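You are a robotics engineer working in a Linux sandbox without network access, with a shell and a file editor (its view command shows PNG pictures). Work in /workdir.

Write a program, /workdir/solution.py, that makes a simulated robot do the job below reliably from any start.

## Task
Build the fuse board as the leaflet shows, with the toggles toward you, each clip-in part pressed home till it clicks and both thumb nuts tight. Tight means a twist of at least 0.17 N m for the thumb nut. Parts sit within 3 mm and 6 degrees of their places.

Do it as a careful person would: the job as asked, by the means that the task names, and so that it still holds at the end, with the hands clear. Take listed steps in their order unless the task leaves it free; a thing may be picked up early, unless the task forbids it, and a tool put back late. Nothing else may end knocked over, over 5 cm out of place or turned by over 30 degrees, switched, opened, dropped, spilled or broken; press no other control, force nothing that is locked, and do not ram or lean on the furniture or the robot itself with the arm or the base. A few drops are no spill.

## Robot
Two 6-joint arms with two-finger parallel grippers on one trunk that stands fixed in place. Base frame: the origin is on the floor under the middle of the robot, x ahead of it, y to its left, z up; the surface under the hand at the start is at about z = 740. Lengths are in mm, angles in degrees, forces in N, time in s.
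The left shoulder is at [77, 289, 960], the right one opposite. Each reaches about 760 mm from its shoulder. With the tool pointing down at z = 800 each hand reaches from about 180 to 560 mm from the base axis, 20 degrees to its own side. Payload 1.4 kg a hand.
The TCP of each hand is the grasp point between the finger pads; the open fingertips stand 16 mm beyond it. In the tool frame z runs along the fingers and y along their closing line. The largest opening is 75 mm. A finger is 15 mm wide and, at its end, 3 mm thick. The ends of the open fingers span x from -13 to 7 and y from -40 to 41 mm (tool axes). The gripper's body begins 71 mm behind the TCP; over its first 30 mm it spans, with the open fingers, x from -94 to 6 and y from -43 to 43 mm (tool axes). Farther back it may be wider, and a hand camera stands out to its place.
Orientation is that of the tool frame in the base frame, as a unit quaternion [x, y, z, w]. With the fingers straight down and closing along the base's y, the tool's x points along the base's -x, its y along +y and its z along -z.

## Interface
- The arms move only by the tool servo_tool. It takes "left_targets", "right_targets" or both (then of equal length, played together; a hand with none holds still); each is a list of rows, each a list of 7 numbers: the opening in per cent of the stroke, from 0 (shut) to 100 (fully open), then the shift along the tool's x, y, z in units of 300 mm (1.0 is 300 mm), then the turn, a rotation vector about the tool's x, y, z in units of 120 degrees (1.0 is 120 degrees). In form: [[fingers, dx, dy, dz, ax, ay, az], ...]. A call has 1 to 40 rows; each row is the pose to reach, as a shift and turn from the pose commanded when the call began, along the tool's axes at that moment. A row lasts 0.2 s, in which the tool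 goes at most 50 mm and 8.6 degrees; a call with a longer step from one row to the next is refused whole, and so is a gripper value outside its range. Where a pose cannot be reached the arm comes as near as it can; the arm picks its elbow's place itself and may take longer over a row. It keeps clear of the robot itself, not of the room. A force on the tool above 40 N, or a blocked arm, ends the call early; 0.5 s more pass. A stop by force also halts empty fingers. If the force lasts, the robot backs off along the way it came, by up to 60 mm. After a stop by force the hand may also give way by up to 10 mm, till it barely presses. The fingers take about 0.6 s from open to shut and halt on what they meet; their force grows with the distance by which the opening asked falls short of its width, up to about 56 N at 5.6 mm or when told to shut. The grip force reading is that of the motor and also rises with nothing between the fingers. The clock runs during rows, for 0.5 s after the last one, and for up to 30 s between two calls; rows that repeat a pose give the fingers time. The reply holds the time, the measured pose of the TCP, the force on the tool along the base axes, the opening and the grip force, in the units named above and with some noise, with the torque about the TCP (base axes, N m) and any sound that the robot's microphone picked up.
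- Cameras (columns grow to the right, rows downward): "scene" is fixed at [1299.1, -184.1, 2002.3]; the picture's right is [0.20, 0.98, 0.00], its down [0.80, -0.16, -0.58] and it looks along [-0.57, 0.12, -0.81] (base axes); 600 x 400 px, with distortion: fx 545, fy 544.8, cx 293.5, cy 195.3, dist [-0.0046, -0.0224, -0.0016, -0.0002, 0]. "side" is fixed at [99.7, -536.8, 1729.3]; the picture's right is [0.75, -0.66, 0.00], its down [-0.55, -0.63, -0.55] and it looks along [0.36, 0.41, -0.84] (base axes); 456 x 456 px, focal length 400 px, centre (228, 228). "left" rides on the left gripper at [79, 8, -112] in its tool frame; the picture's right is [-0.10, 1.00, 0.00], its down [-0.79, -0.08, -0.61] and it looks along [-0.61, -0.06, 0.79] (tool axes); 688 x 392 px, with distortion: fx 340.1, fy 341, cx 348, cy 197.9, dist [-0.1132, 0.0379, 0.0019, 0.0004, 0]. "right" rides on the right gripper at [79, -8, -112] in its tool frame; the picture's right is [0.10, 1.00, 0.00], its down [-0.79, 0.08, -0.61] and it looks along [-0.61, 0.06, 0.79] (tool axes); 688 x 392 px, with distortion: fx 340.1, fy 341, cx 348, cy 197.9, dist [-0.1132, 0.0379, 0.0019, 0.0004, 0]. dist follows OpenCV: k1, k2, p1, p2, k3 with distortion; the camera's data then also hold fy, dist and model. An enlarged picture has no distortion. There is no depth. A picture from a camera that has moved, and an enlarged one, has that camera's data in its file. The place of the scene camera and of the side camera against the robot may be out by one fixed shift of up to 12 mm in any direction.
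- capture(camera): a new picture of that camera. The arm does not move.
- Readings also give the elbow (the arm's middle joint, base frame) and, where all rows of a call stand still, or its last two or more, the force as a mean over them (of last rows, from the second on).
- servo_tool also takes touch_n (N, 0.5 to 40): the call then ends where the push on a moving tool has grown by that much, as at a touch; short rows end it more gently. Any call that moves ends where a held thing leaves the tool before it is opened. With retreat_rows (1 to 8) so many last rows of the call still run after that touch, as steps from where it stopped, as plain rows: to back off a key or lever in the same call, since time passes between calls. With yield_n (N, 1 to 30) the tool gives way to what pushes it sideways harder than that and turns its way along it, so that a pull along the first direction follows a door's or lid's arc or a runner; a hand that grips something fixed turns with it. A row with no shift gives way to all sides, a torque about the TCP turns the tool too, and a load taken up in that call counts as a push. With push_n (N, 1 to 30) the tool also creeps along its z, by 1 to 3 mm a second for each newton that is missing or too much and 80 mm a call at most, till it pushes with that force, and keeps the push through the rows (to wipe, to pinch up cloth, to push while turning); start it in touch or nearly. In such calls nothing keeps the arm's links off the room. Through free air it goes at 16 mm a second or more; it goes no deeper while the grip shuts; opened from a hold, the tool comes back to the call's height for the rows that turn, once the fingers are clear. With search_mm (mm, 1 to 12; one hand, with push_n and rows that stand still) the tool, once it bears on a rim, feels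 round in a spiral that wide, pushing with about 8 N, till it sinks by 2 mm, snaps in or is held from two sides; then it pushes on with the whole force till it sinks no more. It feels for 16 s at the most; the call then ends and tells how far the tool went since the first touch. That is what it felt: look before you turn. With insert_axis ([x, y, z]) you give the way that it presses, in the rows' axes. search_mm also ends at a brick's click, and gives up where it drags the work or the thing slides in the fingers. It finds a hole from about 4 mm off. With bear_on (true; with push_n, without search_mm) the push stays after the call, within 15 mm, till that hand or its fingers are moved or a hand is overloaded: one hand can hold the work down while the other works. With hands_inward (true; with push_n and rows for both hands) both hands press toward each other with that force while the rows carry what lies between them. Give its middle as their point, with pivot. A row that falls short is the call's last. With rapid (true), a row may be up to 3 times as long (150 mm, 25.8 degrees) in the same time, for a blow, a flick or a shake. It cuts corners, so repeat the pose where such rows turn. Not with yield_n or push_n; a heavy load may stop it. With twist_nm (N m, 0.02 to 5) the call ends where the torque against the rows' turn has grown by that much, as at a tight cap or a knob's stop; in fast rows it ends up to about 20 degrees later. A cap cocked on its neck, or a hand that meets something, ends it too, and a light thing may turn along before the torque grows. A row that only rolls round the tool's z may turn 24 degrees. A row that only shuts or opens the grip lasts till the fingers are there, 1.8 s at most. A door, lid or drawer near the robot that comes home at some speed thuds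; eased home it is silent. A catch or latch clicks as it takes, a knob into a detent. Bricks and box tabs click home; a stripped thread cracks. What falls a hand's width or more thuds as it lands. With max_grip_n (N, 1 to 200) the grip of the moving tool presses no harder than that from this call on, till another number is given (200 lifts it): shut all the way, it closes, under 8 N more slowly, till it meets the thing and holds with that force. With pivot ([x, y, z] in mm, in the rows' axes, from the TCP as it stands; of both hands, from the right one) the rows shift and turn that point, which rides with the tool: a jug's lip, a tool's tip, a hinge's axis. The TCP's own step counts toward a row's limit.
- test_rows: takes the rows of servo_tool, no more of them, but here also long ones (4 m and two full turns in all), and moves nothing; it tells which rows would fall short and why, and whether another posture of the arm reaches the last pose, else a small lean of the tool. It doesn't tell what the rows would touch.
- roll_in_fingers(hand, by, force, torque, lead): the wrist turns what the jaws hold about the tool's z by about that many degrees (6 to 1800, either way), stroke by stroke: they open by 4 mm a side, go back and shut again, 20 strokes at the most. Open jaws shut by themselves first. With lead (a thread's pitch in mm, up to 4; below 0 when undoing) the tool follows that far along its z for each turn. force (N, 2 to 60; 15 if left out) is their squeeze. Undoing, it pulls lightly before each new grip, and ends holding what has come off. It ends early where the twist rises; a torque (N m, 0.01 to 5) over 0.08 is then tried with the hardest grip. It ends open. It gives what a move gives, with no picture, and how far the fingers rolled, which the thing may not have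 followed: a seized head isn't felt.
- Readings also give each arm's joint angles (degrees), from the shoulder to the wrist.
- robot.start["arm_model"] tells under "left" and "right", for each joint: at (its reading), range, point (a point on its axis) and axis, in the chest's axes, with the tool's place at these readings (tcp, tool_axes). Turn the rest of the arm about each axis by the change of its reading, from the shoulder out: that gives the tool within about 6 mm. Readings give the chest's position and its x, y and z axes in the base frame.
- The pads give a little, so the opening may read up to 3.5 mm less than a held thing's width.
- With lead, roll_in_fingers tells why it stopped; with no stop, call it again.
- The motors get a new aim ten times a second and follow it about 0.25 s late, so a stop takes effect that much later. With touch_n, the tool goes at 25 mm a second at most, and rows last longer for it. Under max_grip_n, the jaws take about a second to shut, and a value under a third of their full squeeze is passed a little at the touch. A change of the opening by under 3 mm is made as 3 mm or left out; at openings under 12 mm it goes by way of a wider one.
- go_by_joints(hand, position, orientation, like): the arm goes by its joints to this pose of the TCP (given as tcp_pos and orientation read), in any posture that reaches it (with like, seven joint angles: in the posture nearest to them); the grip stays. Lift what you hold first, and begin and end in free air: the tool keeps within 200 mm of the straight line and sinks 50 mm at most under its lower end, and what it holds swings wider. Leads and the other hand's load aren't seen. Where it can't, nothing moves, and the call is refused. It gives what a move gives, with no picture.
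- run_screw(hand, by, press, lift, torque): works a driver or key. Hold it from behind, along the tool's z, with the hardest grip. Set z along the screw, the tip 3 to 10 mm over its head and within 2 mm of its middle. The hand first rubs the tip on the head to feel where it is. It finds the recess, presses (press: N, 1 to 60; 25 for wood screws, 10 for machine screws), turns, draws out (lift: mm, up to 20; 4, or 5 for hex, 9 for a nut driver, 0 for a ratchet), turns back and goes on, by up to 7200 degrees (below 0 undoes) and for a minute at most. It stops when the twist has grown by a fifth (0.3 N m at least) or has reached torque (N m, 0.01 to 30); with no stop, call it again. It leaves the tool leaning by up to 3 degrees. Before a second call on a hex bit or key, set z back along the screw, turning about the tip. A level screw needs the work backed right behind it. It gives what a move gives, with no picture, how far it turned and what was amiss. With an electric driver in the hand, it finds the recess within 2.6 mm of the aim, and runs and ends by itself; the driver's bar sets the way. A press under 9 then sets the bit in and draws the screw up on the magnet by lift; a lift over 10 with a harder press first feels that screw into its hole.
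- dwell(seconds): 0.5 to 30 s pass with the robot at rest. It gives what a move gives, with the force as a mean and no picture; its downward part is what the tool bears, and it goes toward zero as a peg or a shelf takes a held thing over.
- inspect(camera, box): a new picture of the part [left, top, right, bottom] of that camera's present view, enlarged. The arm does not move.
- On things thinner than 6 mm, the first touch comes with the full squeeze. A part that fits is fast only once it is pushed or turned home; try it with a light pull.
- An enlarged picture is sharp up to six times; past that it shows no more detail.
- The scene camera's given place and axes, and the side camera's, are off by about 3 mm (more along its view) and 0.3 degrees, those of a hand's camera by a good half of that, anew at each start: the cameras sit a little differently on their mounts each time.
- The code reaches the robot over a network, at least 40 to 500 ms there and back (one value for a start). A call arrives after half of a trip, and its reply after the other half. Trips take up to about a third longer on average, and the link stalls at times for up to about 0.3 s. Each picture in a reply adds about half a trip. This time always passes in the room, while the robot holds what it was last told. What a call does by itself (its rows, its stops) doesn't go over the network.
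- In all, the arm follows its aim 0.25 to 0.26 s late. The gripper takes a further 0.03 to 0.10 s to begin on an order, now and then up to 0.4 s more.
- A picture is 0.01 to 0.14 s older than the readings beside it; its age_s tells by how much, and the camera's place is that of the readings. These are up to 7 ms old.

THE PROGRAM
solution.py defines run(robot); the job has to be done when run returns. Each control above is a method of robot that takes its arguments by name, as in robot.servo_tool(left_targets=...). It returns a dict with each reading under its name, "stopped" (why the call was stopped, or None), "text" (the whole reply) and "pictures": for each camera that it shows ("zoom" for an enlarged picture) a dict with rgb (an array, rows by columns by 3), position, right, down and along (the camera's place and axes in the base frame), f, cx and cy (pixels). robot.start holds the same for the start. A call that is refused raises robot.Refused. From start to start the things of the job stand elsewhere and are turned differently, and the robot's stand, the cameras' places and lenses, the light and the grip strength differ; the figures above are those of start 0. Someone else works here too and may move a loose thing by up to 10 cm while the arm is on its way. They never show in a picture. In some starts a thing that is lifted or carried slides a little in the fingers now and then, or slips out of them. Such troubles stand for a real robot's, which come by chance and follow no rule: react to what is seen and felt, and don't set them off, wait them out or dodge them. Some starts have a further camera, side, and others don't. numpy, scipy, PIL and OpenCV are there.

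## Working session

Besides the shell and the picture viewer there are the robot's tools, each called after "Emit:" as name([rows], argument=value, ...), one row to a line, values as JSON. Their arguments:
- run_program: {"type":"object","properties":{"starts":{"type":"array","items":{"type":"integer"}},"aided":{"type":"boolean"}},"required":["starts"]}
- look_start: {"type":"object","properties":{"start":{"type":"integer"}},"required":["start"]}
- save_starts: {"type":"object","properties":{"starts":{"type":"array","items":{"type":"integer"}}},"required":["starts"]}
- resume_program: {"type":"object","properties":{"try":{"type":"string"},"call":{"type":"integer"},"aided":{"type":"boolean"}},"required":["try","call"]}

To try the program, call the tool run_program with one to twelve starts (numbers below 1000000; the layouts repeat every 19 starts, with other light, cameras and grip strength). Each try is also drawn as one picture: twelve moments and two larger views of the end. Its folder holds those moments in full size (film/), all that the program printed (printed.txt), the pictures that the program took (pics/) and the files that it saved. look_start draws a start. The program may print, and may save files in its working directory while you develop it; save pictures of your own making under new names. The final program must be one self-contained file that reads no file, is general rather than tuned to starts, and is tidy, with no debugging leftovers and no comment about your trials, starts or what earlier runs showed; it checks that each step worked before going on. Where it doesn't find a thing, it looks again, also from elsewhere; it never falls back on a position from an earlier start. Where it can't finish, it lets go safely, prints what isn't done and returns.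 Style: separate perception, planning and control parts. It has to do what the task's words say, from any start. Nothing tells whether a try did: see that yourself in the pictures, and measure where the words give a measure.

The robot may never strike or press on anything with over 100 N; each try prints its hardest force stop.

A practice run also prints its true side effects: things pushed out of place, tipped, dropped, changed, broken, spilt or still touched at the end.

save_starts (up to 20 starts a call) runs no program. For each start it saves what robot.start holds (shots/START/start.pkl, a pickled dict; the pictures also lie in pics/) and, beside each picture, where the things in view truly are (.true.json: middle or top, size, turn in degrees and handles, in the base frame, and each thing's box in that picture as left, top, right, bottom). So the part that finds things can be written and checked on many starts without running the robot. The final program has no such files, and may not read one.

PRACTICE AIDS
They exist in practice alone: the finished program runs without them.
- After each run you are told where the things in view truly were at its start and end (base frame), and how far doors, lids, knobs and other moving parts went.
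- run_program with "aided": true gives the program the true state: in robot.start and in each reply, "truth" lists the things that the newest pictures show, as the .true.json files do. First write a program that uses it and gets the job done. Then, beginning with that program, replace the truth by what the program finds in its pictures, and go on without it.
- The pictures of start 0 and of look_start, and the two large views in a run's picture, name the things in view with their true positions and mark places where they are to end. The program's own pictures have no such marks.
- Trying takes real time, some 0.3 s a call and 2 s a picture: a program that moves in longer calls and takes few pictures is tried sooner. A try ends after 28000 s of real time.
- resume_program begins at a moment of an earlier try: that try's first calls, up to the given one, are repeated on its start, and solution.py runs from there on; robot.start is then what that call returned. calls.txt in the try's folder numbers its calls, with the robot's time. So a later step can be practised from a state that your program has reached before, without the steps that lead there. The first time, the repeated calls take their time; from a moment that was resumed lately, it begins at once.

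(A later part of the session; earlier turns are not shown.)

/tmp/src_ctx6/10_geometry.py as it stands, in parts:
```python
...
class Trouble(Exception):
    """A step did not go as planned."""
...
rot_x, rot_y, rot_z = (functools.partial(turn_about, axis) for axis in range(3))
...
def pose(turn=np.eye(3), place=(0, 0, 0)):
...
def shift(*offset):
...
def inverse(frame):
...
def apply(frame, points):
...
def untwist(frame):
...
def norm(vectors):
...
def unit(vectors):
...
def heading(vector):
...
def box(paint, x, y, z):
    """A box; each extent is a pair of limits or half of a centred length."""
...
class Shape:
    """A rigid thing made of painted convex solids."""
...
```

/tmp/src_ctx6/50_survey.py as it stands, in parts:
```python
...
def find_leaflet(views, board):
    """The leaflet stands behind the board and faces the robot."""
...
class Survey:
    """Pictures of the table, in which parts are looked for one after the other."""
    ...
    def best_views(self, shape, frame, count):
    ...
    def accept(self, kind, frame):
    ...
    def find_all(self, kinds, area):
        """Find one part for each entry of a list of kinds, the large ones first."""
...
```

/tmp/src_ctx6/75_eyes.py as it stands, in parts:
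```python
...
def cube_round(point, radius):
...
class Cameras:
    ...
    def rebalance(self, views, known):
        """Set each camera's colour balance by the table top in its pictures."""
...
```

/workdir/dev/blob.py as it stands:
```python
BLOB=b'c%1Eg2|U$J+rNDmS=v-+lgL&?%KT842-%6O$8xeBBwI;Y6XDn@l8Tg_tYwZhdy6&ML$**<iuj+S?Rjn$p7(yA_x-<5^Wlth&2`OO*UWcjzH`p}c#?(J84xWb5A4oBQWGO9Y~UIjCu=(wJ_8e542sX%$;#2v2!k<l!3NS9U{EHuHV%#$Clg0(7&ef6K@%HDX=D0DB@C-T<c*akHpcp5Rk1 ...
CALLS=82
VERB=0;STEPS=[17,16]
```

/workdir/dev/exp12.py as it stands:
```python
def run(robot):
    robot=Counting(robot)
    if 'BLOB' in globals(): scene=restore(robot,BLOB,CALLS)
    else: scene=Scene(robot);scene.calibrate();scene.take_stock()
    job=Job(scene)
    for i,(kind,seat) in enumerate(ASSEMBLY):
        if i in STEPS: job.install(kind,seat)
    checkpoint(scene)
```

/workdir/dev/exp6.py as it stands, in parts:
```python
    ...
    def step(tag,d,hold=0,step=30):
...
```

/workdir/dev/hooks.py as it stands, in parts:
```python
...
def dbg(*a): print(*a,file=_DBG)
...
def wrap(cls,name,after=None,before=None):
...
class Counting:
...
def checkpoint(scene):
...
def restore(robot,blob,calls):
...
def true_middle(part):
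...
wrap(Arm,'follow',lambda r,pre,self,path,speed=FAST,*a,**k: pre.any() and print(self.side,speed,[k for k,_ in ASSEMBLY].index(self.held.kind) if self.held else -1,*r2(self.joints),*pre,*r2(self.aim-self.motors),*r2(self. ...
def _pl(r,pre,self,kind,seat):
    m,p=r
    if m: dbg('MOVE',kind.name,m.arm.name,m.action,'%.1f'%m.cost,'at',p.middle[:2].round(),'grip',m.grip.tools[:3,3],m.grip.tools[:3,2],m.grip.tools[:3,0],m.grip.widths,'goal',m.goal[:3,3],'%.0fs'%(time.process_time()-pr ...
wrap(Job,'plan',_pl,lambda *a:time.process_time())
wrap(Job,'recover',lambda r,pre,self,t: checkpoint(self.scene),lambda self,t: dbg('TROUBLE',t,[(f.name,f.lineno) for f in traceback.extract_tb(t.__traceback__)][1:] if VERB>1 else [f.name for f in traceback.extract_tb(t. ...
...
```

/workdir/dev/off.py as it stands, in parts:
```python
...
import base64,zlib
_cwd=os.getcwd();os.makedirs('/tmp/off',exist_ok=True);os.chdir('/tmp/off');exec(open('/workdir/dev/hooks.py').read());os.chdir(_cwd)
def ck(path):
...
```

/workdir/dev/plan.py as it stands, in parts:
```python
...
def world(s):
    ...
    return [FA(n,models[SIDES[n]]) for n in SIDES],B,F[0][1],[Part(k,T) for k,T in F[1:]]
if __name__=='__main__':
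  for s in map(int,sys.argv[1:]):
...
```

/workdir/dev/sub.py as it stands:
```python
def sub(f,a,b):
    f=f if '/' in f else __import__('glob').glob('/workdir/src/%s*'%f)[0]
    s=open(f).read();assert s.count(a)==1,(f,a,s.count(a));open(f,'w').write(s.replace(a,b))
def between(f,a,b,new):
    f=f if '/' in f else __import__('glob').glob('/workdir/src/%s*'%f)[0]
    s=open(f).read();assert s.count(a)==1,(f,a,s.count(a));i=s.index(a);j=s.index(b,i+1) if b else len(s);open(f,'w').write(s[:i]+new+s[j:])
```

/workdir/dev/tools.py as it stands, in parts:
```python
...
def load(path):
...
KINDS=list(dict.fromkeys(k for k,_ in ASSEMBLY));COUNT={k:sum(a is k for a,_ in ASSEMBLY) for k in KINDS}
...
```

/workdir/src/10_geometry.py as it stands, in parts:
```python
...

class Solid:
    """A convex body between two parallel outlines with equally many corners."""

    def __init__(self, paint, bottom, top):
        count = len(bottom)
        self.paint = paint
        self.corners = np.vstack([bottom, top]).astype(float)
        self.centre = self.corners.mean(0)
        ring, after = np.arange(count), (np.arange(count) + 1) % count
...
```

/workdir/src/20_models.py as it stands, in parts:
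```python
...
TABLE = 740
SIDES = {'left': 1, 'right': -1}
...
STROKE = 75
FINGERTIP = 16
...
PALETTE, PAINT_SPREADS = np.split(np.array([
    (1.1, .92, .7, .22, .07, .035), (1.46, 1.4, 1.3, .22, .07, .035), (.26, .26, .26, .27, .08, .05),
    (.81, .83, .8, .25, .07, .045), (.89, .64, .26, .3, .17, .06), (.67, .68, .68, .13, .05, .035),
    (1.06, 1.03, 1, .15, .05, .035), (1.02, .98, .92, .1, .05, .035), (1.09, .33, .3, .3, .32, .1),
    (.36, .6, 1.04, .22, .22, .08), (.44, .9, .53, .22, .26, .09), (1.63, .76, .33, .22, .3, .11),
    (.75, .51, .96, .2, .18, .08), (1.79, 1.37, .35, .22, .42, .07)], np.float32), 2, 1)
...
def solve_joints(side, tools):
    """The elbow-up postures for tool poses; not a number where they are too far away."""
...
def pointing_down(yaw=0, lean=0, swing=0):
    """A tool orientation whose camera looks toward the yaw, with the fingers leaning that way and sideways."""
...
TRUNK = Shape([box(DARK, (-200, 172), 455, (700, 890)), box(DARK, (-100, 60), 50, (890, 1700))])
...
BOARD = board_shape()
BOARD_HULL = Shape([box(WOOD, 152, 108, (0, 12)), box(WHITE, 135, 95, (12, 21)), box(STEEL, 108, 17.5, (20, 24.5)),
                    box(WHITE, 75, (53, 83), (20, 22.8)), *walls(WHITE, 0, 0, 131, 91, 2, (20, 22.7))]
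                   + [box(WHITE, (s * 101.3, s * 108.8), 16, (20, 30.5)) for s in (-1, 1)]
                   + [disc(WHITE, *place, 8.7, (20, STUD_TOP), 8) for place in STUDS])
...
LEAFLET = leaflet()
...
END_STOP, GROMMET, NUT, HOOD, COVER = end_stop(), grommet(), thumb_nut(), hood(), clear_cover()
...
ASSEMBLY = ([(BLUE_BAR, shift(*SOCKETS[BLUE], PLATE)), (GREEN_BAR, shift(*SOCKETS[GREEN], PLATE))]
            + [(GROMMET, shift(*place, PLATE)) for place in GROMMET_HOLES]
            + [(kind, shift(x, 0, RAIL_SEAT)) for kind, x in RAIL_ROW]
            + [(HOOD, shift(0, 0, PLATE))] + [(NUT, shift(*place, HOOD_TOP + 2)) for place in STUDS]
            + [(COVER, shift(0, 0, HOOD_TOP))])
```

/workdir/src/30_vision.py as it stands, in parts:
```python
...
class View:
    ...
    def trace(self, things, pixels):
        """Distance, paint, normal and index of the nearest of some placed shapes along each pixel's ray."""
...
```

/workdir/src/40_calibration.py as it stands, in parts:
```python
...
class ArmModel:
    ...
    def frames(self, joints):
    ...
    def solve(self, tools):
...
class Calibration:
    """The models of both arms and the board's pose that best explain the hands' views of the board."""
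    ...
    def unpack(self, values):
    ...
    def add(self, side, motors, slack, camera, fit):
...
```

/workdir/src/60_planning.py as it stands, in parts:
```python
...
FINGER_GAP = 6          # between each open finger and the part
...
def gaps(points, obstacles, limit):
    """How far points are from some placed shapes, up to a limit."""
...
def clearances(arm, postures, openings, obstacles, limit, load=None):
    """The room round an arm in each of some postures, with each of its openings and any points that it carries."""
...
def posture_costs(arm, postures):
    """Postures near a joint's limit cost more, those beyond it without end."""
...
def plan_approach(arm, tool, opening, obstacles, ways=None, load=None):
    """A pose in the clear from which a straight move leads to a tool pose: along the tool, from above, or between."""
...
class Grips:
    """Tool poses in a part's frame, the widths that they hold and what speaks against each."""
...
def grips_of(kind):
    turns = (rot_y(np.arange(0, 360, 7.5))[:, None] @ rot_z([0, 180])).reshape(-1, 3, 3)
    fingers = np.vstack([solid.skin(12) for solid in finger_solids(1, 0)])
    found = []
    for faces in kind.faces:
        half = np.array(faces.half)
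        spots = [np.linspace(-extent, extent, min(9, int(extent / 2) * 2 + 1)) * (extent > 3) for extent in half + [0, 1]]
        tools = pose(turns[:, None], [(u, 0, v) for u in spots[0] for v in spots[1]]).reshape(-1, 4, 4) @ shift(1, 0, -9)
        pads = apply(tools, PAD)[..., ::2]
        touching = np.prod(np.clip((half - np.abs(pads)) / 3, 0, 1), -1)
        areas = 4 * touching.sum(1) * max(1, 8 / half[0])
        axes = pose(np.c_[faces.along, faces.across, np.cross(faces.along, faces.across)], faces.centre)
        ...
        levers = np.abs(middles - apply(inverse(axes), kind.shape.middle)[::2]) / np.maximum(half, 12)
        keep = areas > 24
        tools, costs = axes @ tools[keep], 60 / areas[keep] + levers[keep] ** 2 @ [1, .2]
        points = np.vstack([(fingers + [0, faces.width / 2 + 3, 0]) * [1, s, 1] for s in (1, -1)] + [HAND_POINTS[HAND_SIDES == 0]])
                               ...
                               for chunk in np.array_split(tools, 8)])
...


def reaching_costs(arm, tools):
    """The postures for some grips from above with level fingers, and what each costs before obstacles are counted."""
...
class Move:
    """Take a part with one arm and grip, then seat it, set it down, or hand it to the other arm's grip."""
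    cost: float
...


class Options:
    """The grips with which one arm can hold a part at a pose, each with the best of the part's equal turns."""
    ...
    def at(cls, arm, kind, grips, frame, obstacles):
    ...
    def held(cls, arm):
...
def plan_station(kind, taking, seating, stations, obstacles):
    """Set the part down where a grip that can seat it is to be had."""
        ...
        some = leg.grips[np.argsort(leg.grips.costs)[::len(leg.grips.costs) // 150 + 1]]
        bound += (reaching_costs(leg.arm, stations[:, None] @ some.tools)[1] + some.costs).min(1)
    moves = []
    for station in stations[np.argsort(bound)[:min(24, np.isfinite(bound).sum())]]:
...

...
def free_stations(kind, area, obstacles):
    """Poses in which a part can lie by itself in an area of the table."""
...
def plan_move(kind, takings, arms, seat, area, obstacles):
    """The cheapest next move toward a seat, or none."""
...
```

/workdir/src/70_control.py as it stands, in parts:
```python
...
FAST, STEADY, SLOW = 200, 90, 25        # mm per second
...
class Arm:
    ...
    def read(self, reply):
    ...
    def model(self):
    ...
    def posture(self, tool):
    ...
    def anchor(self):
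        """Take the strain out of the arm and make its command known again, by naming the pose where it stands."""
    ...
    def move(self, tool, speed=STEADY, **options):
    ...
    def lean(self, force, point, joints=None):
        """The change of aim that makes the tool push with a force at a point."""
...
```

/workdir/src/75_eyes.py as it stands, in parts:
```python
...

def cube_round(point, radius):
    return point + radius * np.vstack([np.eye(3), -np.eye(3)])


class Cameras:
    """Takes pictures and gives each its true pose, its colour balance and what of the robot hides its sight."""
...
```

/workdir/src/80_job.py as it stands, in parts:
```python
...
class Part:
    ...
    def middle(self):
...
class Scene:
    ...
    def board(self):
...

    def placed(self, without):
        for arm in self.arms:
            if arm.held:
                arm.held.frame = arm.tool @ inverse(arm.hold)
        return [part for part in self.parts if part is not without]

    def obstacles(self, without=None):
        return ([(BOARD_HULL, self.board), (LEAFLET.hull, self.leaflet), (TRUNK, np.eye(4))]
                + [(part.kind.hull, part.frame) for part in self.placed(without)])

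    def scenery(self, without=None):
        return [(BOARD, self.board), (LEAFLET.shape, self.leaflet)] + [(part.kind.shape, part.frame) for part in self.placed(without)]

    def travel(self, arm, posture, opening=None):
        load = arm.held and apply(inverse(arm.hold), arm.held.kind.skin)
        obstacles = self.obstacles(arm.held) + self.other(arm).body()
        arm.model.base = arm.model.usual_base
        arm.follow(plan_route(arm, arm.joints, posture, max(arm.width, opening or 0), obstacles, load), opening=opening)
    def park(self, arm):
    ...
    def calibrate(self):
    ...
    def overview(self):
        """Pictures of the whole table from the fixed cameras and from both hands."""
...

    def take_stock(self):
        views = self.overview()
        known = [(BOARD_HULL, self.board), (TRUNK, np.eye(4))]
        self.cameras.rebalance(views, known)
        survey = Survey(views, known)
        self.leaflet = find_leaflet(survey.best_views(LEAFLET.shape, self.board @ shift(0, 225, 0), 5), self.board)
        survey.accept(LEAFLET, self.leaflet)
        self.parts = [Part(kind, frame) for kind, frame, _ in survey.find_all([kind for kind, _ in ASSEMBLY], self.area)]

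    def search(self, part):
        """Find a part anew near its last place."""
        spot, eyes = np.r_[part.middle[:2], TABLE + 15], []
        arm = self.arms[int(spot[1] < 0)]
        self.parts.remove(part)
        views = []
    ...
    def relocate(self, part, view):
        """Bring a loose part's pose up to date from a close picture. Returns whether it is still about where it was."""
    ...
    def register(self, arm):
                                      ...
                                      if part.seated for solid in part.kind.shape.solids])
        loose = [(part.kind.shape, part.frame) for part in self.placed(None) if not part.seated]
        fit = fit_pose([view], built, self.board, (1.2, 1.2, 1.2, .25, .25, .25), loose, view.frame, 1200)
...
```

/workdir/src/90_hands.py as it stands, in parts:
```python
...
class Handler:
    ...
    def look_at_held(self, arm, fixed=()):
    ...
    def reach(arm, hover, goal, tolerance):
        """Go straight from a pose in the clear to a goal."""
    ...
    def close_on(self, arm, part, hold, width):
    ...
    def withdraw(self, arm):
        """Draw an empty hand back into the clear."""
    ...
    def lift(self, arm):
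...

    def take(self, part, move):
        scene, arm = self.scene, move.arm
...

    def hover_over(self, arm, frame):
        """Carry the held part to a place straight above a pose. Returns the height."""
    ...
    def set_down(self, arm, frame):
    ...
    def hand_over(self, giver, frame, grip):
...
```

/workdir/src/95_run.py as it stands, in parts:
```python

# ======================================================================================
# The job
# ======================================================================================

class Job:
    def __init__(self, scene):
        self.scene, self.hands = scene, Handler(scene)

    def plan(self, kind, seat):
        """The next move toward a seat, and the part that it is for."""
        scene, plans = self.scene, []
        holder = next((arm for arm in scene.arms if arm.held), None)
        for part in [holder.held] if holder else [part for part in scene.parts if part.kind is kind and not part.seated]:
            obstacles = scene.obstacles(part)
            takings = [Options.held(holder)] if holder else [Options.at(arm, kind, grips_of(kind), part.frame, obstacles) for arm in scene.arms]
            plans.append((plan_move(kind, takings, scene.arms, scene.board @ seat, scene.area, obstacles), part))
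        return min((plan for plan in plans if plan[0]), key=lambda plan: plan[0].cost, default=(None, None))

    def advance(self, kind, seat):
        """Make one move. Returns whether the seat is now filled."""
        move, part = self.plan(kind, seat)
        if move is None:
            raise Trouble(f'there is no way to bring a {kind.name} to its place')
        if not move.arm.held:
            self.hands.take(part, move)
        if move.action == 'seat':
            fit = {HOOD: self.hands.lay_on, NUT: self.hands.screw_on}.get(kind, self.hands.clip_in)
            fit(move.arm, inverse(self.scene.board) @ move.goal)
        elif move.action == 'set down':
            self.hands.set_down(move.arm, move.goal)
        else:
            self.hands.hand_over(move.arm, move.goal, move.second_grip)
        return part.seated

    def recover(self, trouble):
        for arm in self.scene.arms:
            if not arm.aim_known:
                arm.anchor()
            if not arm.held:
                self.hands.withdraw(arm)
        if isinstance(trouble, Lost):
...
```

```bash
cd /workdir && cat > dev/map.py <<'EOF'
exec(open('/workdir/dev/plan.py').read().split("if __name__")[0])
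def px(P): return np.round(np.c_[(620-P[:,1])*.4,(900-P[:,0])*.4]*16).astype(np.int32)
def drawmap(B,LF,parts,tag,extra=()):
    im=np.full((300,496,3),235,'u1')
    for sy in(300,-300):
        for r in(520,720): cv2.circle(im,tuple(px(np.array([[60,sy]]))[0]),int(r*.4*16),(200,200,255),1,cv2.LINE_AA,4)
    for sh,T,c in[(BOARD_HULL,B,(120,120,120)),(LEAFLET.hull,LF,(200,120,0)),(TRUNK,np.eye(4),(0,0,0))]+[(p.kind.hull,p.frame,tuple(int(v) for v in np.clip(PALETTE[p.kind.key][::-1]*130,0,200))) for p in parts]+list(extra):
        cv2.polylines(im,[cv2.convexHull(px(apply(T,sh.corners)))],True,c,1,cv2.LINE_AA,4)
    cv2.putText(im,tag,(3,14),0,.5,(0,0,255),1);return im
if __name__=='__main__':
    ims=[]
    for s in map(int,sys.argv[1:]):
        arms,B,LF,parts=world(s);ims.append(drawmap(B,LF,parts,str(s)))
    while len(ims)%3: ims.append(ims[0]*0)
    cv2.imwrite('/tmp/m.png',np.vstack([np.hstack(ims[i:i+3]) for i in range(0,len(ims),3)]))
EOF
python3 dev/map.py 1 2 3 5 7 8 9 10 12 14 16 17 18 4 11
```

```text
(no output)
```

View /tmp/m.png

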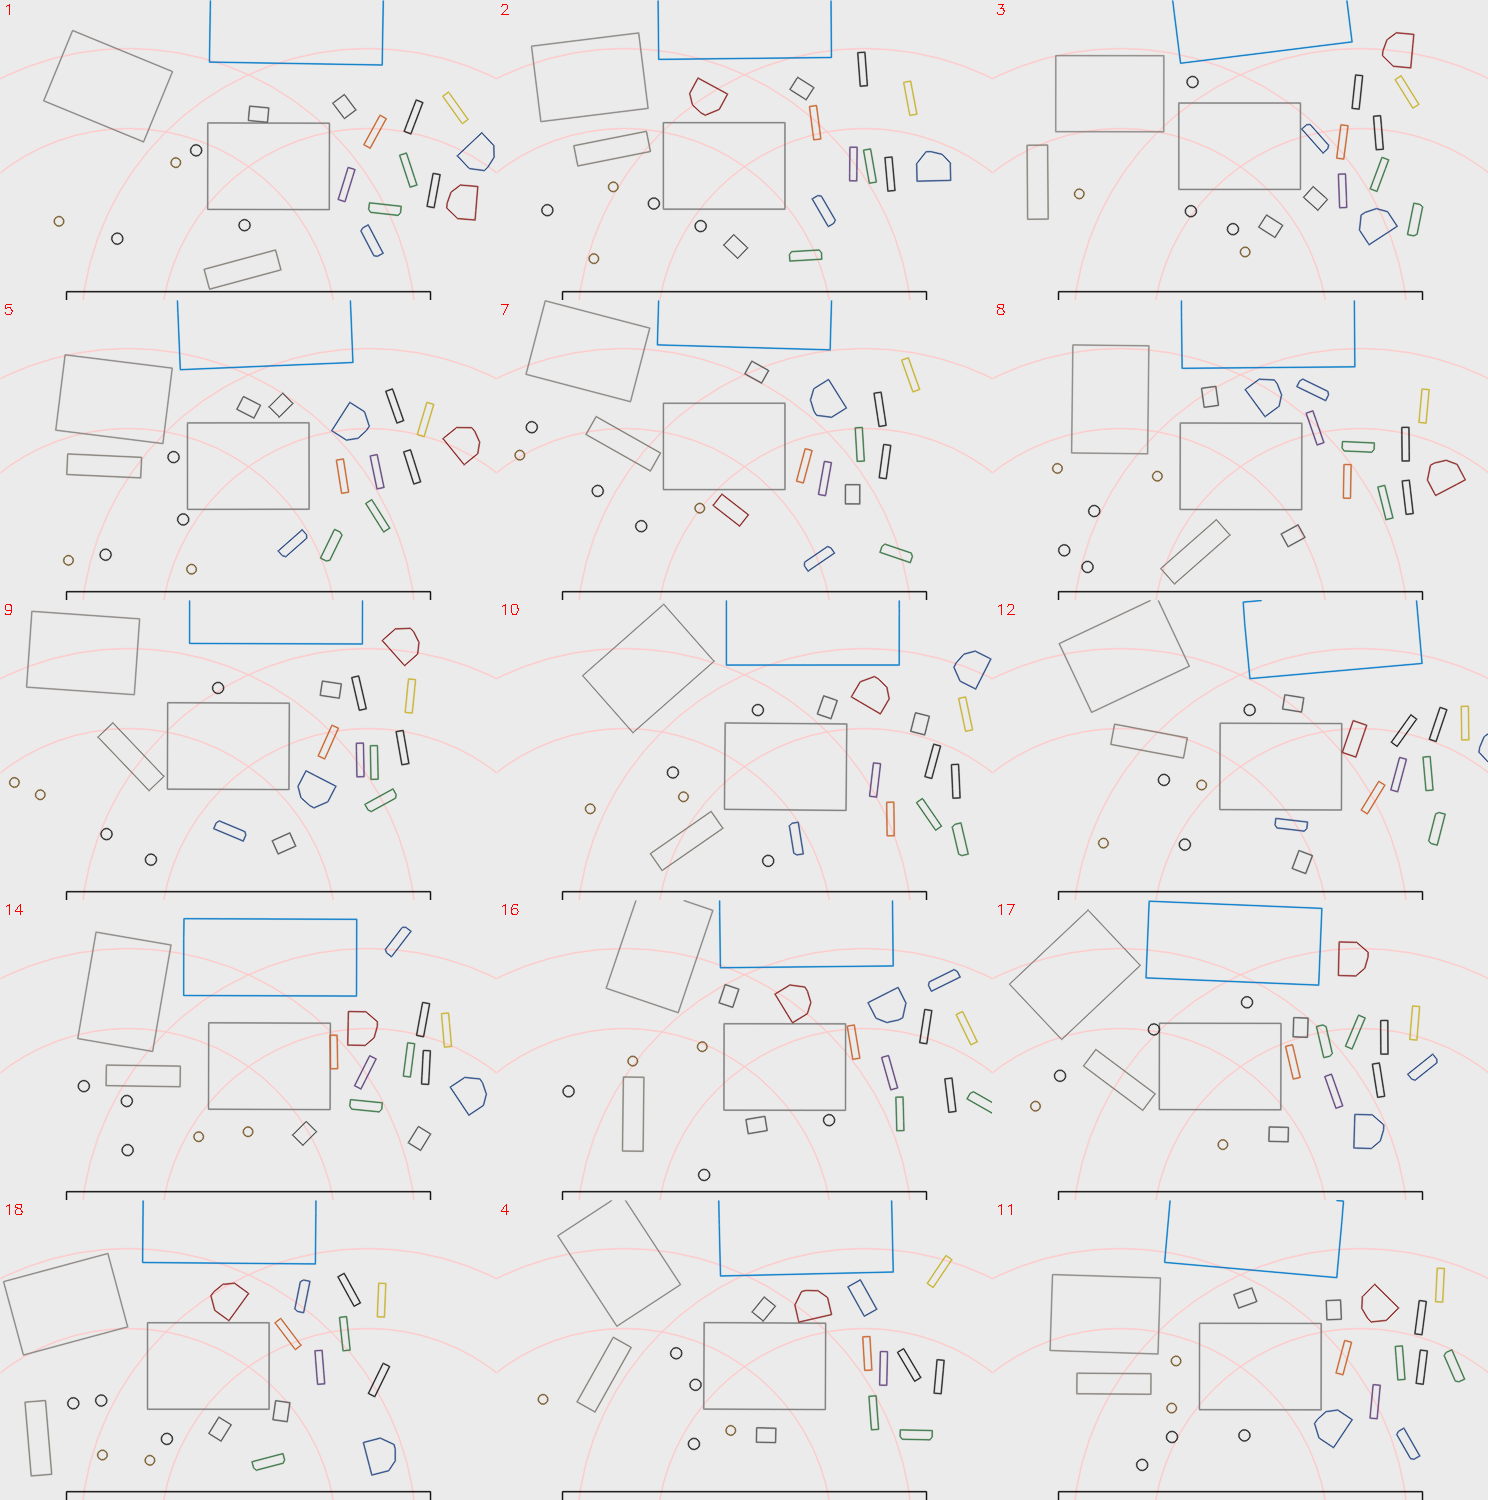

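```bash
cd /workdir && cat > /tmp/d1.py <<'EOF'
exec(open('/workdir/dev/plan.py').read().split("if __name__")[0])
for s in range(19):
    arms,B,LF,parts=world(s);fixed=[(BOARD_HULL,B),(LEAFLET.hull,LF),(TRUNK,np.eye(4))];txt=[]
    for p in parts:
        if p.middle[0]<590: continue
        G=grips_of(p.kind);loose=[(q.kind.hull,q.frame) for q in parts if q is not p]
        def best(obs):
            O=[Options.at(a,p.kind,G,p.frame,obs) for a in arms];return min([o.grips.costs.min() for o in O if len(o.frames)],default=np.inf)
        a=best(fixed+loose)
        if a>7:
            b=best(fixed);c=best([]);room=-99
            for arm in arms:
                P,cs=reaching_costs(arm,(p.frame@p.kind.twins)[:,None]@G.tools);ok=np.isfinite(cs)
                if ok.any(): room=max(room,clearances(arm,P[ok],np.add.outer(np.broadcast_to(G.widths,ok.shape)[ok],[-3,12]),fixed,6).max())
            txt.append('%s(%d,%d)r%d all %.0f fixed %.0f none %.0f room %.1f'%(p.kind.name[:2]+p.kind.name.split()[-1][:2],*p.middle[:2],norm(np.abs(p.middle[:2])-(60,300)),a,b,c,room))
    print(s,' | '.join(txt),flush=True)
EOF
OMP_NUM_THREADS=1 python3 /tmp/d1.py
```

```text
0 
1 enst(615,-25)r619 all inf fixed inf none inf room 0.1
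2 hoho(708,386)r653 all inf fixed inf none inf room -99.0 | enst(679,-143)r639 all inf fixed inf none inf room -99.0
3 hoho(666,326)r607 all 7 fixed 7 none 7 room 6.0 | resw(776,-393)r722 all inf fixed 5 none 5 room 6.0
4 enst(628,-48)r621 all inf fixed inf none inf room -4.0
5 enst(633,0)r646 all inf fixed inf none inf room -0.9 | enst(638,-81)r618 all inf fixed inf none inf room -0.8
6 blsw(665,-116)r632 all inf fixed 5 none 4 room 6.0
7 hoho(773,391)r719 all inf fixed inf none inf room -99.0 | enst(720,-30)r713 all inf fixed inf none inf room -99.0
8 enst(659,76)r639 all inf fixed inf none inf room -7.4
9 hoho(768,413)r717 all inf fixed inf none inf room -99.0 | resw(792,-389)r738 all inf fixed inf none inf room -99.0 | enst(677,-205)r624 all inf fixed inf none inf room -0.4 | grgr(681,76)r660 all inf fixed inf none 4 room -4.7
10 blsw(732,-564)r722 all inf fixed 4 none 4 room 6.0
11 enst(656,-11)r662 all inf fixed inf none inf room -0.7
12 hoho(763,290)r704 all inf fixed inf none inf room -99.0 | enst(642,-131)r606 all inf fixed inf none inf room -0.4
13 enst(636,-126)r602 all inf fixed 5 none 5 room 1.2
14 blba(798,-372)r742 all inf fixed inf none inf room -99.0
15 grba(785,-428)r736 all inf fixed inf none inf room -99.0
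16 blba(701,-497)r671 all inf fixed inf none inf room -99.0 | enst(661,38)r655 all inf fixed inf none inf room -1.1
17 resw(753,-282)r693 all inf fixed 3 none 3 room 6.0 | grgr(645,-16)r650 all inf fixed 5 none 2 room 1.8
18 hoho(640,457)r601 all inf fixed inf none inf room -99.0
```

```bash
cd /workdir && cp -r src /tmp/src_ctx8 && python3 - <<'EOF'
exec(open('dev/sub.py').read())
sub('60',"""        spots = [np.linspace(-extent, extent, min(9, int(extent / 2) * 2 + 1)) * (extent > 3) for extent in half + [0, 1]]
""","""        spots = [np.linspace(-extent, extent, min(9, int(extent / 2) * 2 + 1)) * (extent > 3) for extent in half + [0, 1]]
        spots[1] = np.r_[spots[1], [-half[1] - 2.2, half[1] + 2.2] if half[1] < 7.5 else []]
""")
sub('60',"keep = areas > 24\n","keep = areas > (13 if half[1] < 7.5 and kind.weight < 1 else 24)\n")
sub('60','''    """Take a part with one arm and grip, then seat it, set it down, or hand it to the other arm's grip."""''','''    """Take a part with one arm and grip, then seat it, set it down or hand it to the other arm's grip; or drag it."""''')
sub('60','''

# ======================================================================================
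# Planning: the way into a seat.''','''

def plan_aside(kind, takings, area, obstacles, keep_free=()):
    """Set a part down where there is room, lying as it does if that can be done."""
    stations, moves = free_stations(kind, area, [*obstacles, *keep_free]), []
    for taking in (taking for taking in takings if len(taking.frames)):
        alike = (stations[:, 2, :3] @ taking.frames[0, 2, :3]) > .9
        moves.append(plan_station(kind, taking, taking, stations[alike], obstacles) or plan_station(kind, taking, taking, stations, obstacles))
    return min(filter(None, moves), key=lambda move: move.cost, default=None)


def top_spots(kind, frame):
    """Points amid the level faces on top of a part, where a finger can drag it without tipping it."""
    corners, margin = apply(frame, kind.hull.corners), 4 + kind.shape.radius / 25
    places = np.random.default_rng(0).uniform(corners.min(0), corners.max(0), (500, 3))
    eye = corners.mean(0) + 1e5 * Z
    rays = unit(places + cube_round(0, margin)[:, None] - eye)
    distances = kind.shape.trace(apply(inverse(frame), eye), rays.reshape(-1, 3) @ frame[:3, :3])[0].reshape(6, -1)
    points = eye + np.minimum(distances, 2e5)[..., None] * rays
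    narrowest = min(cv2.minAreaRect(corners[:, :2].astype(np.float32))[1])
    level = (np.ptp(points[..., 2], axis=0) < .6) & (np.abs(points[2, :, 2] - TABLE - narrowest / 2) < narrowest / 2)
    return points[2, level][:80]


def plan_drag(kind, frame, arm, obstacles):
    """Slide a part nearer to an arm's shoulder under the tips of its shut fingers."""
    middle, spots = apply(frame, kind.shape.middle), top_spots(kind, frame)
    outward = (middle - (60, 300 * arm.side, 0)) * (1, 1, 0)
    turns = (pointing_down(heading(outward), np.arange(0, 66, 5))[:, None] @ rot_z([-90, -60, 0, 60, 90])).reshape(-1, 3, 3)
    tips = np.array([(x, y, FINGERTIP) for x in (-6.5, 6) for y in (-3, 3)]) @ np.swapaxes(turns, 1, 2)
    lowest = np.exp(tips[..., 2:].min(1, keepdims=True) - tips[..., 2:])
    tools = pose(turns[:, None], spots - (np.sum(lowest * tips, 1) / lowest.sum(1))[:, None])
    costs = posture_costs(arm, arm.model.solve(tools)) + 2 * (1 + tools[..., 2, 2]) + 3 * (norm(spots - middle) / kind.shape.radius) ** 2
    order = np.argsort(costs, axis=None)[:np.isfinite(costs).sum()]
    order = order[::len(order) // 400 + 1]
    tools, costs = tools.reshape(-1, 4, 4)[order], costs.ravel()[order]

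    def fitting(tools, slide):
        postures = arm.model.solve(shift(slide + 4 * Z) @ tools)
        able = np.isfinite(posture_costs(arm, postures))
        able[able] = clearances(arm, postures[able], [0], obstacles + [(kind.hull, shift(slide) @ frame)], 4) > 2
        return able

    able = fitting(tools, 0 * Z)
    tools, costs = tools[able][:60], costs[able][:60]
    slides = (np.arange(30, 151, 30)[:, None, None] * (rot_z(np.arange(-90, 91, 15)) @ -unit(outward))).reshape(-1, 3)
    gains = norm(outward) - np.maximum(norm(outward + slides), 520) - .05 * norm(slides)
    skin = apply(frame, kind.skin)
    needed = min(gaps(skin, obstacles, 14).min() - 1, 12)
    for index in np.argsort(-gains)[:np.sum(gains > 12) * (len(tools) > 0)]:
        steps = np.linspace(0, slides[index], 7)[1:]
        if gaps(skin + steps[:, None], obstacles, 14).min() > needed:
            able = np.all([fitting(tools, step) for step in steps[1::2]], 0)
            if able.any():
                grip = Grips(inverse(frame) @ tools[able][0], 0, costs[able][0])
                return Move(grip.costs + norm(outward + slides[index]) / 20, 'drag', arm, grip, frame, shift(slides[index]) @ frame)
    return None


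def way_to(part):
    """The strip of table between a part and the nearer shoulder, as an obstacle."""
    inward = (60, 300 * np.sign(part.middle[1])) - part.middle[:2]
    half = part.kind.shape.radius + 30
    return Shape([box(WOOD, (-half, half + 150), max(half, 110), (0, 100))]), pose(rot_z(heading(inward)), (*part.middle[:2], TABLE))


# ======================================================================================
# Planning: the way into a seat.''')
sub('60',"""        bound += (reaching_costs(leg.arm, stations[:, None] @ some.tools)[1] + some.costs).min(1)
""","""        bound += (reaching_costs(leg.arm, stations[:, None] @ some.tools)[1] + some.costs).min(1, initial=np.inf)
""")
sub('75','''def cube_round(point, radius):
    return point + radius * np.vstack([np.eye(3), -np.eye(3)])


''','')
sub('10','''class Solid:''','''def cube_round(point, radius):
    return point + radius * np.vstack([np.eye(3), -np.eye(3)])


class Solid:''')
between('80',"    def placed(self, without):","    def travel",'''    def placed(self, without):
        for arm in self.arms:
            if arm.held:
                arm.held.frame = arm.tool @ inverse(arm.hold)
        return [part for part in self.parts if part not in without]

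    def loose(self, kind=None):
        return [part for part in self.parts if not part.seated and kind in (None, part.kind)]

    def obstacles(self, *without):
        return ([(BOARD_HULL, self.board), (LEAFLET.hull, self.leaflet), (TRUNK, np.eye(4))]
                + [(part.kind.hull, part.frame) for part in self.placed(without)])

    def scenery(self, *without):
        return [(BOARD, self.board), (LEAFLET.shape, self.leaflet)] + [(part.kind.shape, part.frame) for part in self.placed(without)]

''')
sub('80',"for part in self.placed(None) if","for part in self.placed(()) if")
between('90',"    def take(self, part, move):","    def hover_over",'''    def approach(self, part, move, opening):
        """Go near a part and look at it. Returns a pose in the clear and the tool's pose at the part."""
        scene, arm, hold = self.scene, move.arm, move.grip.tools
        part.frame = move.start
        scene.park(scene.other(arm))
        hover = plan_approach(arm, part.frame @ hold, opening, scene.obstacles())
        scene.travel(arm, arm.posture(hover), opening)
        if not scene.relocate(part, self.cameras.take(arm.name)):
            raise Trouble(f'the {part.kind.name} lies otherwise than was thought')
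        part.frame = min(part.frame @ part.kind.twins, key=lambda frame: norm(untwist(inverse(move.start) @ frame)))
        return shift(hover[:3, 3] - (move.start @ hold)[:3, 3]) @ part.frame @ hold, part.frame @ hold

    def take(self, part, move):
        arm = move.arm
        self.reach(arm, *self.approach(part, move, min(STROKE, move.grip.widths + 2 * FINGER_GAP)), 2)
        self.close_on(arm, part, move.grip.tools, move.grip.widths)
        self.lift(arm)
        self.look_at_held(arm)

    def drag(self, part, move):
        arm, slide = move.arm, move.goal[:3, 3] - move.start[:3, 3]
        hover, touch = self.approach(part, move, 0)
        self.reach(arm, hover, shift(5 * Z) @ touch, 3)
        for share, speed in ((0, SLOW), (.5, 40), (1, 40)):
            tool = shift(share * slide) @ touch
            push = arm.lean(-5 * Z + 3 * unit(share * slide), apply(tool, FINGERTIP * Z), arm.posture(tool))
            arm.move(tool, speed, free=False, push=push)
        part.frame = shift((arm.tool - touch)[:3, 3] * (1, 1, 0)) @ part.frame
        arm.anchor()
        arm.move(shift(25 * Z) @ arm.tool, 50, free=False)
        self.withdraw(arm)
        self.scene.search(part)

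''')
open('src/95_run.py','w').write('''

# ======================================================================================
# The job: what to do next, and what to do when something goes wrong
# ======================================================================================

class Planner:
    """Chooses the next move for the scene as it is."""

    def __init__(self, scene):
        self.scene = scene

    def takings(self, part, obstacles):
        arms = self.scene.arms
        options = ([Options.held(arm) for arm in arms if arm.held is part]
                   or [Options.at(arm, part.kind, grips_of(part.kind), part.frame, obstacles) for arm in arms])
        return [option for option in options if len(option.frames)]

    def drag(self, part, obstacles):
        moves = [plan_drag(part.kind, part.frame, arm, obstacles) for arm in self.scene.arms]
        return min(filter(None, moves), key=lambda move: move.cost, default=None)

    def aside(self, part, keep_free=()):
        obstacles = self.scene.obstacles(part)
        return plan_aside(part.kind, self.takings(part, obstacles), self.scene.area, obstacles, keep_free)

    def unblock(self, part, way):
        """A move that clears away one of the fewest neighbours that keep some way from being used on a part."""
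        scene = self.scene
        blockers = sorted((other for other in scene.loose() if other is not part), key=lambda other: -norm(other.middle - part.middle))
        if not way(part, scene.obstacles(part, *blockers)):
            return None, None
        blockers = [other for other in blockers if norm(other.middle - part.middle) < 300 + part.kind.shape.radius]
        for other in list(blockers):
            if way(part, scene.obstacles(part, *(rest for rest in blockers if rest is not other))):
                blockers.remove(other)
        return next(((move, other) for other in blockers if (move := self.aside(other, [way_to(part)]))), (None, None))

    def free(self, part):
        """A move toward having a part in the open, and the part that it is for."""
        steps = (lambda: (self.aside(part), part), lambda: self.unblock(part, self.takings),
                 lambda: (self.drag(part, self.scene.obstacles(part)), part), lambda: self.unblock(part, self.drag))
        return next((plan for step in steps if (plan := step())[0]), (None, None))

    def toward_seat(self, kind, seat):
        """A move toward filling a seat, and the part that it is for."""
        scene, plans = self.scene, []
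        parts = [arm.held for arm in scene.arms if arm.held] or scene.loose(kind)
        for part in (part for part in parts if part.kind is kind):
            obstacles = scene.obstacles(part)
            plans.append((plan_move(kind, self.takings(part, obstacles), scene.arms, scene.board @ seat, scene.area, obstacles), part))
        return (min((plan for plan in plans if plan[0]), key=lambda plan: plan[0].cost, default=None)
                or next((plan for part in parts if (plan := self.free(part))[0]), (None, None)))

    def shut_in(self, part):
        """Whether a part lies behind the board, where no hand will get at it once the parts before it are in."""
        x, y, _ = apply(inverse(self.scene.board), part.middle)
        last = max(index for index, (kind, _) in enumerate(ASSEMBLY) if kind is part.kind)
        built = [(kind.hull, self.scene.board @ seat) for kind, seat in ASSEMBLY[:last]]
        return abs(x) < 200 and y > 100 and not self.takings(part, self.scene.obstacles(*self.scene.loose()) + built)


class Job:
    def __init__(self, scene):
        self.scene, self.planner, self.hands = scene, Planner(scene), Handler(scene)

    def carry_out(self, move, part):
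        if move is None:
            raise Trouble('no way to move it was found')
        if move.action == 'drag':
            return self.hands.drag(part, move)
        if not move.arm.held:
            self.hands.take(part, move)
        if move.action == 'set down':
            return self.hands.set_down(move.arm, move.goal)
        if move.action == 'hand over':
            return self.hands.hand_over(move.arm, move.goal, move.second_grip)
        fit = {HOOD: self.hands.lay_on, NUT: self.hands.screw_on}.get(part.kind, self.hands.clip_in)
        return fit(move.arm, inverse(self.scene.board) @ move.goal)

    def recover(self, trouble):
        for arm in self.scene.arms:
            if not arm.aim_known:
                arm.anchor()
            if not arm.held:
                self.hands.withdraw(arm)
        if isinstance(trouble, Lost):
            self.scene.search(trouble.part)

    def pursue(self, done, plan, patience):
        """Plan and move till a goal is reached, getting over so many troubles at most."""
        trouble = None
        for _ in range(3 * patience):
            try:
                if trouble:
                    self.recover(trouble)
                trouble = None
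                if done():
                    return
                self.carry_out(*plan())
            except Trouble as new:
                trouble, patience = new, patience - 1
                if patience < 0:
                    break
        raise trouble or Trouble('it took too many moves')

    def fetch_early(self):
        """Bring out the parts that the rail's row would shut in."""
        for part in self.scene.loose():
            try:
                self.pursue(lambda: not any(arm.held for arm in self.scene.arms) and not self.planner.shut_in(part),
                            lambda: self.planner.free(next((arm.held for arm in self.scene.arms if arm.held), part)), 4)
            except Trouble as trouble:
                self.recover(trouble)

    def filled(self, seat):
        return any(part.seated and norm((part.frame - self.scene.board @ seat)[:3, 3]) < 1 for part in self.scene.parts)

    def install(self, kind, seat):
        def plan():
            if not self.scene.loose(kind):
                self.scene.take_stock()
            return self.planner.toward_seat(kind, seat)

        self.pursue(lambda: self.filled(seat), plan, 8)


def run(robot):
    scene = Scene(robot)
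    job = Job(scene)
    scene.calibrate()
    scene.take_stock()
    job.fetch_early()
    for kind, seat in ASSEMBLY:
        job.install(kind, seat)
    for arm in scene.arms:
        scene.park(arm)
''')
between('80',"    def take_stock(self):","    def search",'''    def take_stock(self):
        """Look over the whole table for the parts that are not yet fitted."""
        views, self.parts = self.overview(), [part for part in self.parts if part.seated]
        known = [(BOARD_HULL, self.board), (TRUNK, np.eye(4))] + [(part.kind.hull, part.frame) for part in self.parts]
        self.cameras.rebalance(views, known)
        survey = Survey(views, known)
        self.leaflet = find_leaflet(survey.best_views(LEAFLET.shape, self.board @ shift(0, 225, 0), 5), self.board)
        survey.accept(LEAFLET, self.leaflet)
        wanted = [kind for kind, _ in ASSEMBLY]
        for part in self.parts:
            wanted.remove(part.kind)
        self.parts += [Part(kind, frame) for kind, frame, _ in survey.find_all(wanted, self.area)]

''')
sub('dev/hooks.py',"def _pl(r,pre,self,kind,seat):\n    m,p=r\n    if m: dbg('MOVE',kind.name,","def _pl(self,m,p):\n    pre=STATE.get('cpu',0);STATE['cpu']=time.process_time()\n    if m: dbg('MOVE',p.kind.name,")
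sub('dev/hooks.py',"wrap(Job,'plan',_pl,lambda *a:time.process_time())","wrap(Job,'carry_out',None,_pl)\nwrap(Scene,'search',lambda r,pre,self,part: dbg('    search',part.kind.name,pre.round(),'->',part.middle.round(),part.frame[2,:3].round(1),true_middle(part)),lambda self,part:part.middle)")
open('dev/exp12.py','w').write('''def run(robot):
    robot=Counting(robot)
    if 'BLOB' in globals(): scene=restore(robot,BLOB,CALLS)
    else: scene=Scene(robot);scene.calibrate();scene.take_stock();checkpoint(scene)
    job=Job(scene)
    if -1 in STEPS: job.fetch_early()
    for i,(kind,seat) in enumerate(ASSEMBLY):
        if i in STEPS: job.install(kind,seat)
    checkpoint(scene)
    for arm in scene.arms: scene.park(arm)
''')
open('dev/plan.py','w').write(open('dev/plan.py').read().split("if __name__")[0]+'''def fake(s):
    arms,B,LF,parts=world(s);S=Scene.__new__(Scene);S.calibration=Calibration(B);S.arms=arms;S.leaflet=LF;S.parts=parts;return S
if __name__=='__main__':
  for s in map(int,sys.argv[1:]):
    S=fake(s);P=Planner(S);t0=time.time();txt=[];nm=lambda k:k.name[:2]+k.name.split()[-1][:2];QUICK=os.environ.get('QUICK')
    def do(m,p,kind):
        a=m.action;r='%s%s%s%.0f'%('' if p.kind is kind else '[%s]'%nm(p.kind),m.arm.name[0].upper(),'G' if a=='drag' else a.split()[-1][0],m.cost)
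        if a=='drag': r+='(%d,%d)'%tuple((m.goal-m.start)[:2,3])
        p.frame=m.goal;p.seated=a=='seat'
        for arm in S.arms: arm.held=None
        if a=='hand over':
            t=S.other(m.arm);t.held,t.hold,t.width,t.tool=p,m.second_grip.tools,m.second_grip.widths-1,m.goal@m.second_grip.tools
        return r
    for part in S.loose():
        line=''
        for it in range(8):
            if not P.shut_in(part): break
            m,p=P.free(part)
            if not m: line+='FAIL';break
            line+=do(m,p,part.kind)
        if line: txt.append('early '+nm(part.kind)+':'+line)
    for kind,seat in ASSEMBLY:
        line=nm(kind)+':'
        if not S.loose(kind): txt.append(line+'absent');continue
        easy=[p for p in S.loose(kind) if QUICK and min([o.grips.costs.min() for o in P.takings(p,S.obstacles(p))],default=99)<7]
        if easy: easy[0].frame=S.board@seat;easy[0].seated=True;continue
        for it in range(8):
            m,p=P.toward_seat(kind,seat)
            if not m: p=S.loose(kind)[0];line+='FAIL(%d,%d)'%tuple(p.middle[:2]);p.frame=S.board@seat;p.seated=True;break
            line+=do(m,p,kind)
            if m.action=='seat': break
        txt.append(line)
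    print(s,' '.join(txt),'%.0fs'%(time.time()-t0),flush=True)
''')
EOF
export QUICK=1 OMP_NUM_THREADS=1 OPENBLAS_NUM_THREADS=1; (timeout 500 python3 dev/plan.py 1 2 3 4 5 6 7 8 9 > /tmp/p1.txt 2>&1 & timeout 500 python3 dev/plan.py 10 11 12 14 15 16 17 18 > /tmp/p2.txt 2>&1; wait); cat /tmp/p1.txt /tmp/p2.txt
```

```text
Traceback (most recent call last):
  File "/workdir/dev/plan.py", line 4, in <module>
    for s in map(int,sys.argv[1:]):
                     ^^^
NameError: name 'sys' is not defined. Did you forget to import 'sys'?
Traceback (most recent call last):
  File "/workdir/dev/plan.py", line 4, in <module>
    for s in map(int,sys.argv[1:]):
                     ^^^
NameError: name 'sys' is not defined. Did you forget to import 'sys'?
```

```bash
cd /workdir && cat > /tmp/head.py <<'EOF'
exec(open('/workdir/dev/tools.py').read())
KN={k.name:k for k in KINDS+[LEAFLET]}
class FA:
    def __init__(s,name,model): s.name=name;s.side=SIDES[name];s.model=model;s.home=solve_joints(s.side,pose(pointing_down(20*s.side),(290,400*s.side,985)));s.joints=s.home;s.opening=75;s.held=None
def world(s):
    L=pickle.load(open(f'dev/data/{s}.pkl','rb'));_,B,vals=L[-1];C=Calibration(B);models,_=C.unpack(vals)
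    F=[(KN[n],T) for n,T in pickle.load(open(f'dev/data/found{s}.pkl','rb'))]
    return [FA(n,models[SIDES[n]]) for n in SIDES],B,F[0][1],[Part(k,T) for k,T in F[1:]]
EOF
cat /tmp/head.py dev/plan.py > /tmp/x.py && mv /tmp/x.py dev/plan.py
export QUICK=1 OMP_NUM_THREADS=1 OPENBLAS_NUM_THREADS=1; (timeout 500 python3 dev/plan.py 1 2 3 4 5 6 7 8 9 > /tmp/p1.txt 2>&1 & timeout 500 python3 dev/plan.py 10 11 12 14 15 16 17 18 > /tmp/p2.txt 2>&1; wait); cat /tmp/p1.txt /tmp/p2.txt
```

```text
1 early enst:Rd9 47s
2 early enst:RG34(-41,43) hoho:LG31(-47,36)[clco]Ld4LG25(-107,-53)Ls1 33s
3 resw:[yebr]Rd5Ro9Ls2 hoho:Ld10Ls2 37s
4 early enst:LG31(3,149) blba:absent 35s
5 early enst:Ld15 35s
6 blba:absent 20s
7 early enst:LG37(-37,113)Ld13 hoho:LG35(-29,-3)[clco]Ld3LG29(-119,-15)Ls2 32s
8 early enst:LG30(-19,118) 29s
9 early grgr:FAIL grgr:FAIL(681,76) resw:RG38(-47,36)RG33(-59,4)Ro12Ls1 hoho:LG34(-59,-9)[clco]Ld3LG26(-149,15)Ls2 26s
10 blsw:[blbr]Rd1[yebr]Rd4Rd10Rs4 51s
11 early enst:Rd14 40s
12 early enst:Rd11 hoho:LG32(-83,85)Ls6 27s
14 blba:RG41(-19,23)RG34(-119,8)Ro12Ls1 44s
15 grba:RG41(-27,12)RG37(-29,-2)[yebr]Rd2Ro12Ls3 46s
16 blba:RG33(-40,43)[blbr]Rd2Ro22Ld4Rs3 45s
17 grgr:[enst]Rd5Rd11Rs5 resw:[grbr]Rd2Ro7Ls1 41s
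18 hoho:LG26(-89,0)Ls1 38s
```

```bash
cd /workdir && cat > /tmp/d2.py <<'EOF'
exec(open('/workdir/dev/plan.py').read().split("if __name__")[0])
S=fake(9);p=[p for p in S.parts if p.kind is GROMMET and p.middle[0]>600][0];arm=S.arms[0];obs=S.obstacles(p)
print(p.middle,S.board[:3,3],len(grips_of(GROMMET).costs))
res=[]
for lean in np.arange(15,40,1.25):
  best=None
  for yaw in range(-60,31,5):
    for dz in (0,2,4,6):
      for dx in (-3,0,3):
        T=pose(pointing_down(yaw,lean),p.middle*(1,1,0)+(0,0,751+dz))@shift(1+dx,0,-9)
        q=arm.model.solve(T);c=posture_costs(arm,q)
        if np.isfinite(c):
            r=clearances(arm,q[None],[25,40],obs,6)[0]
            if dz<=4 and (best is None or r>best[0]): best=(r,c,yaw,dz,dx,q)
  print(lean,best and np.round(best[:5],1),best and best[5].round())
EOF
OMP_NUM_THREADS=1 python3 /tmp/d2.py
```

```text
[681.31  76.01 752.46] [535.86  50.42 740.03] 2592
15.0 None None
16.25 None None
17.5 None None
18.75 None None
20.0 None None
21.25 None None
22.5 None None
23.75 None None
25.0 None None
26.25 None None
27.5 None None
28.75 None None
30.0 None None
31.25 None None
32.5 None None
33.75 None None
35.0 None None
36.25 None None
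37.5 None None
38.75 None None
```

```bash
cd /workdir && cat > /tmp/d3.py <<'EOF'
exec(open('/workdir/dev/plan.py').read().split("if __name__")[0])
S=fake(9);p=[p for p in S.parts if p.kind is GROMMET and p.middle[0]>600][0];arm=S.arms[0];obs=S.obstacles(p)
for lean in np.arange(20,60,2.5):
    T=pose(pointing_down(-20,lean),p.middle*(1,1,0)+(0,0,753))@shift(1,0,-9);q=arm.model.solve(T)
    print(lean,q.round(),T[:3,0].round(2),T[:3,2].round(2),clearances(arm,np.nan_to_num(q)[None],[25,40],obs,6),clearances(arm,np.nan_to_num(q)[None],[25,40],[],6))
EOF
OMP_NUM_THREADS=1 python3 /tmp/d3.py
```

```text
20.0 [19. nan nan nan 89. -0.] [-0.88  0.32 -0.34] [ 0.32 -0.12 -0.94] [6.] [6.]
22.5 [19. nan nan nan 89. -0.] [-0.87  0.32 -0.38] [ 0.36 -0.13 -0.92] [6.] [6.]
25.0 [19. nan nan nan 89. -0.] [-0.85  0.31 -0.42] [ 0.4  -0.14 -0.91] [6.] [6.]
27.5 [19. nan nan nan 89. -0.] [-0.83  0.3  -0.46] [ 0.43 -0.16 -0.89] [6.] [6.]
30.0 [19. nan nan nan 89. -0.] [-0.81  0.3  -0.5 ] [ 0.47 -0.17 -0.87] [6.] [6.]
32.5 [19. nan nan nan 89. -0.] [-0.79  0.29 -0.54] [ 0.5  -0.18 -0.84] [6.] [6.]
35.0 [19. nan nan nan 89. -0.] [-0.77  0.28 -0.57] [ 0.54 -0.2  -0.82] [6.] [6.]
37.5 [19. nan nan nan 89. -0.] [-0.75  0.27 -0.61] [ 0.57 -0.21 -0.79] [6.] [6.]
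40.0 [19. nan nan nan 89. -0.] [-0.72  0.26 -0.64] [ 0.6  -0.22 -0.77] [6.] [6.]
42.5 [19. 86. 23. 30. 89. -0.] [-0.69  0.25 -0.68] [ 0.63 -0.23 -0.74] [-2.13] [5.73]
45.0 [19. 80. 37. 19. 89. -0.] [-0.66  0.24 -0.71] [ 0.66 -0.24 -0.71] [-8.61] [5.7]
47.5 [19. 76. 45. 11. 89. -0.] [-0.63  0.23 -0.74] [ 0.69 -0.25 -0.68] [-11.37] [5.73]
50.0 [19. 74. 52.  5. 89.  0.] [-0.6   0.22 -0.77] [ 0.72 -0.26 -0.64] [-9.21] [5.81]
52.5 [19. 73. 57. -1. 89.  0.] [-0.57  0.21 -0.79] [ 0.75 -0.27 -0.61] [-10.26] [-0.86]
55.0 [19. 71. 61. -7. 89.  0.] [-0.54  0.2  -0.82] [ 0.77 -0.28 -0.57] [-20.45] [-20.45]
57.5 [ 19.  71.  65. -12.  89.   0.] [-0.5   0.18 -0.84] [ 0.79 -0.29 -0.54] [-39.94] [-39.94]
```

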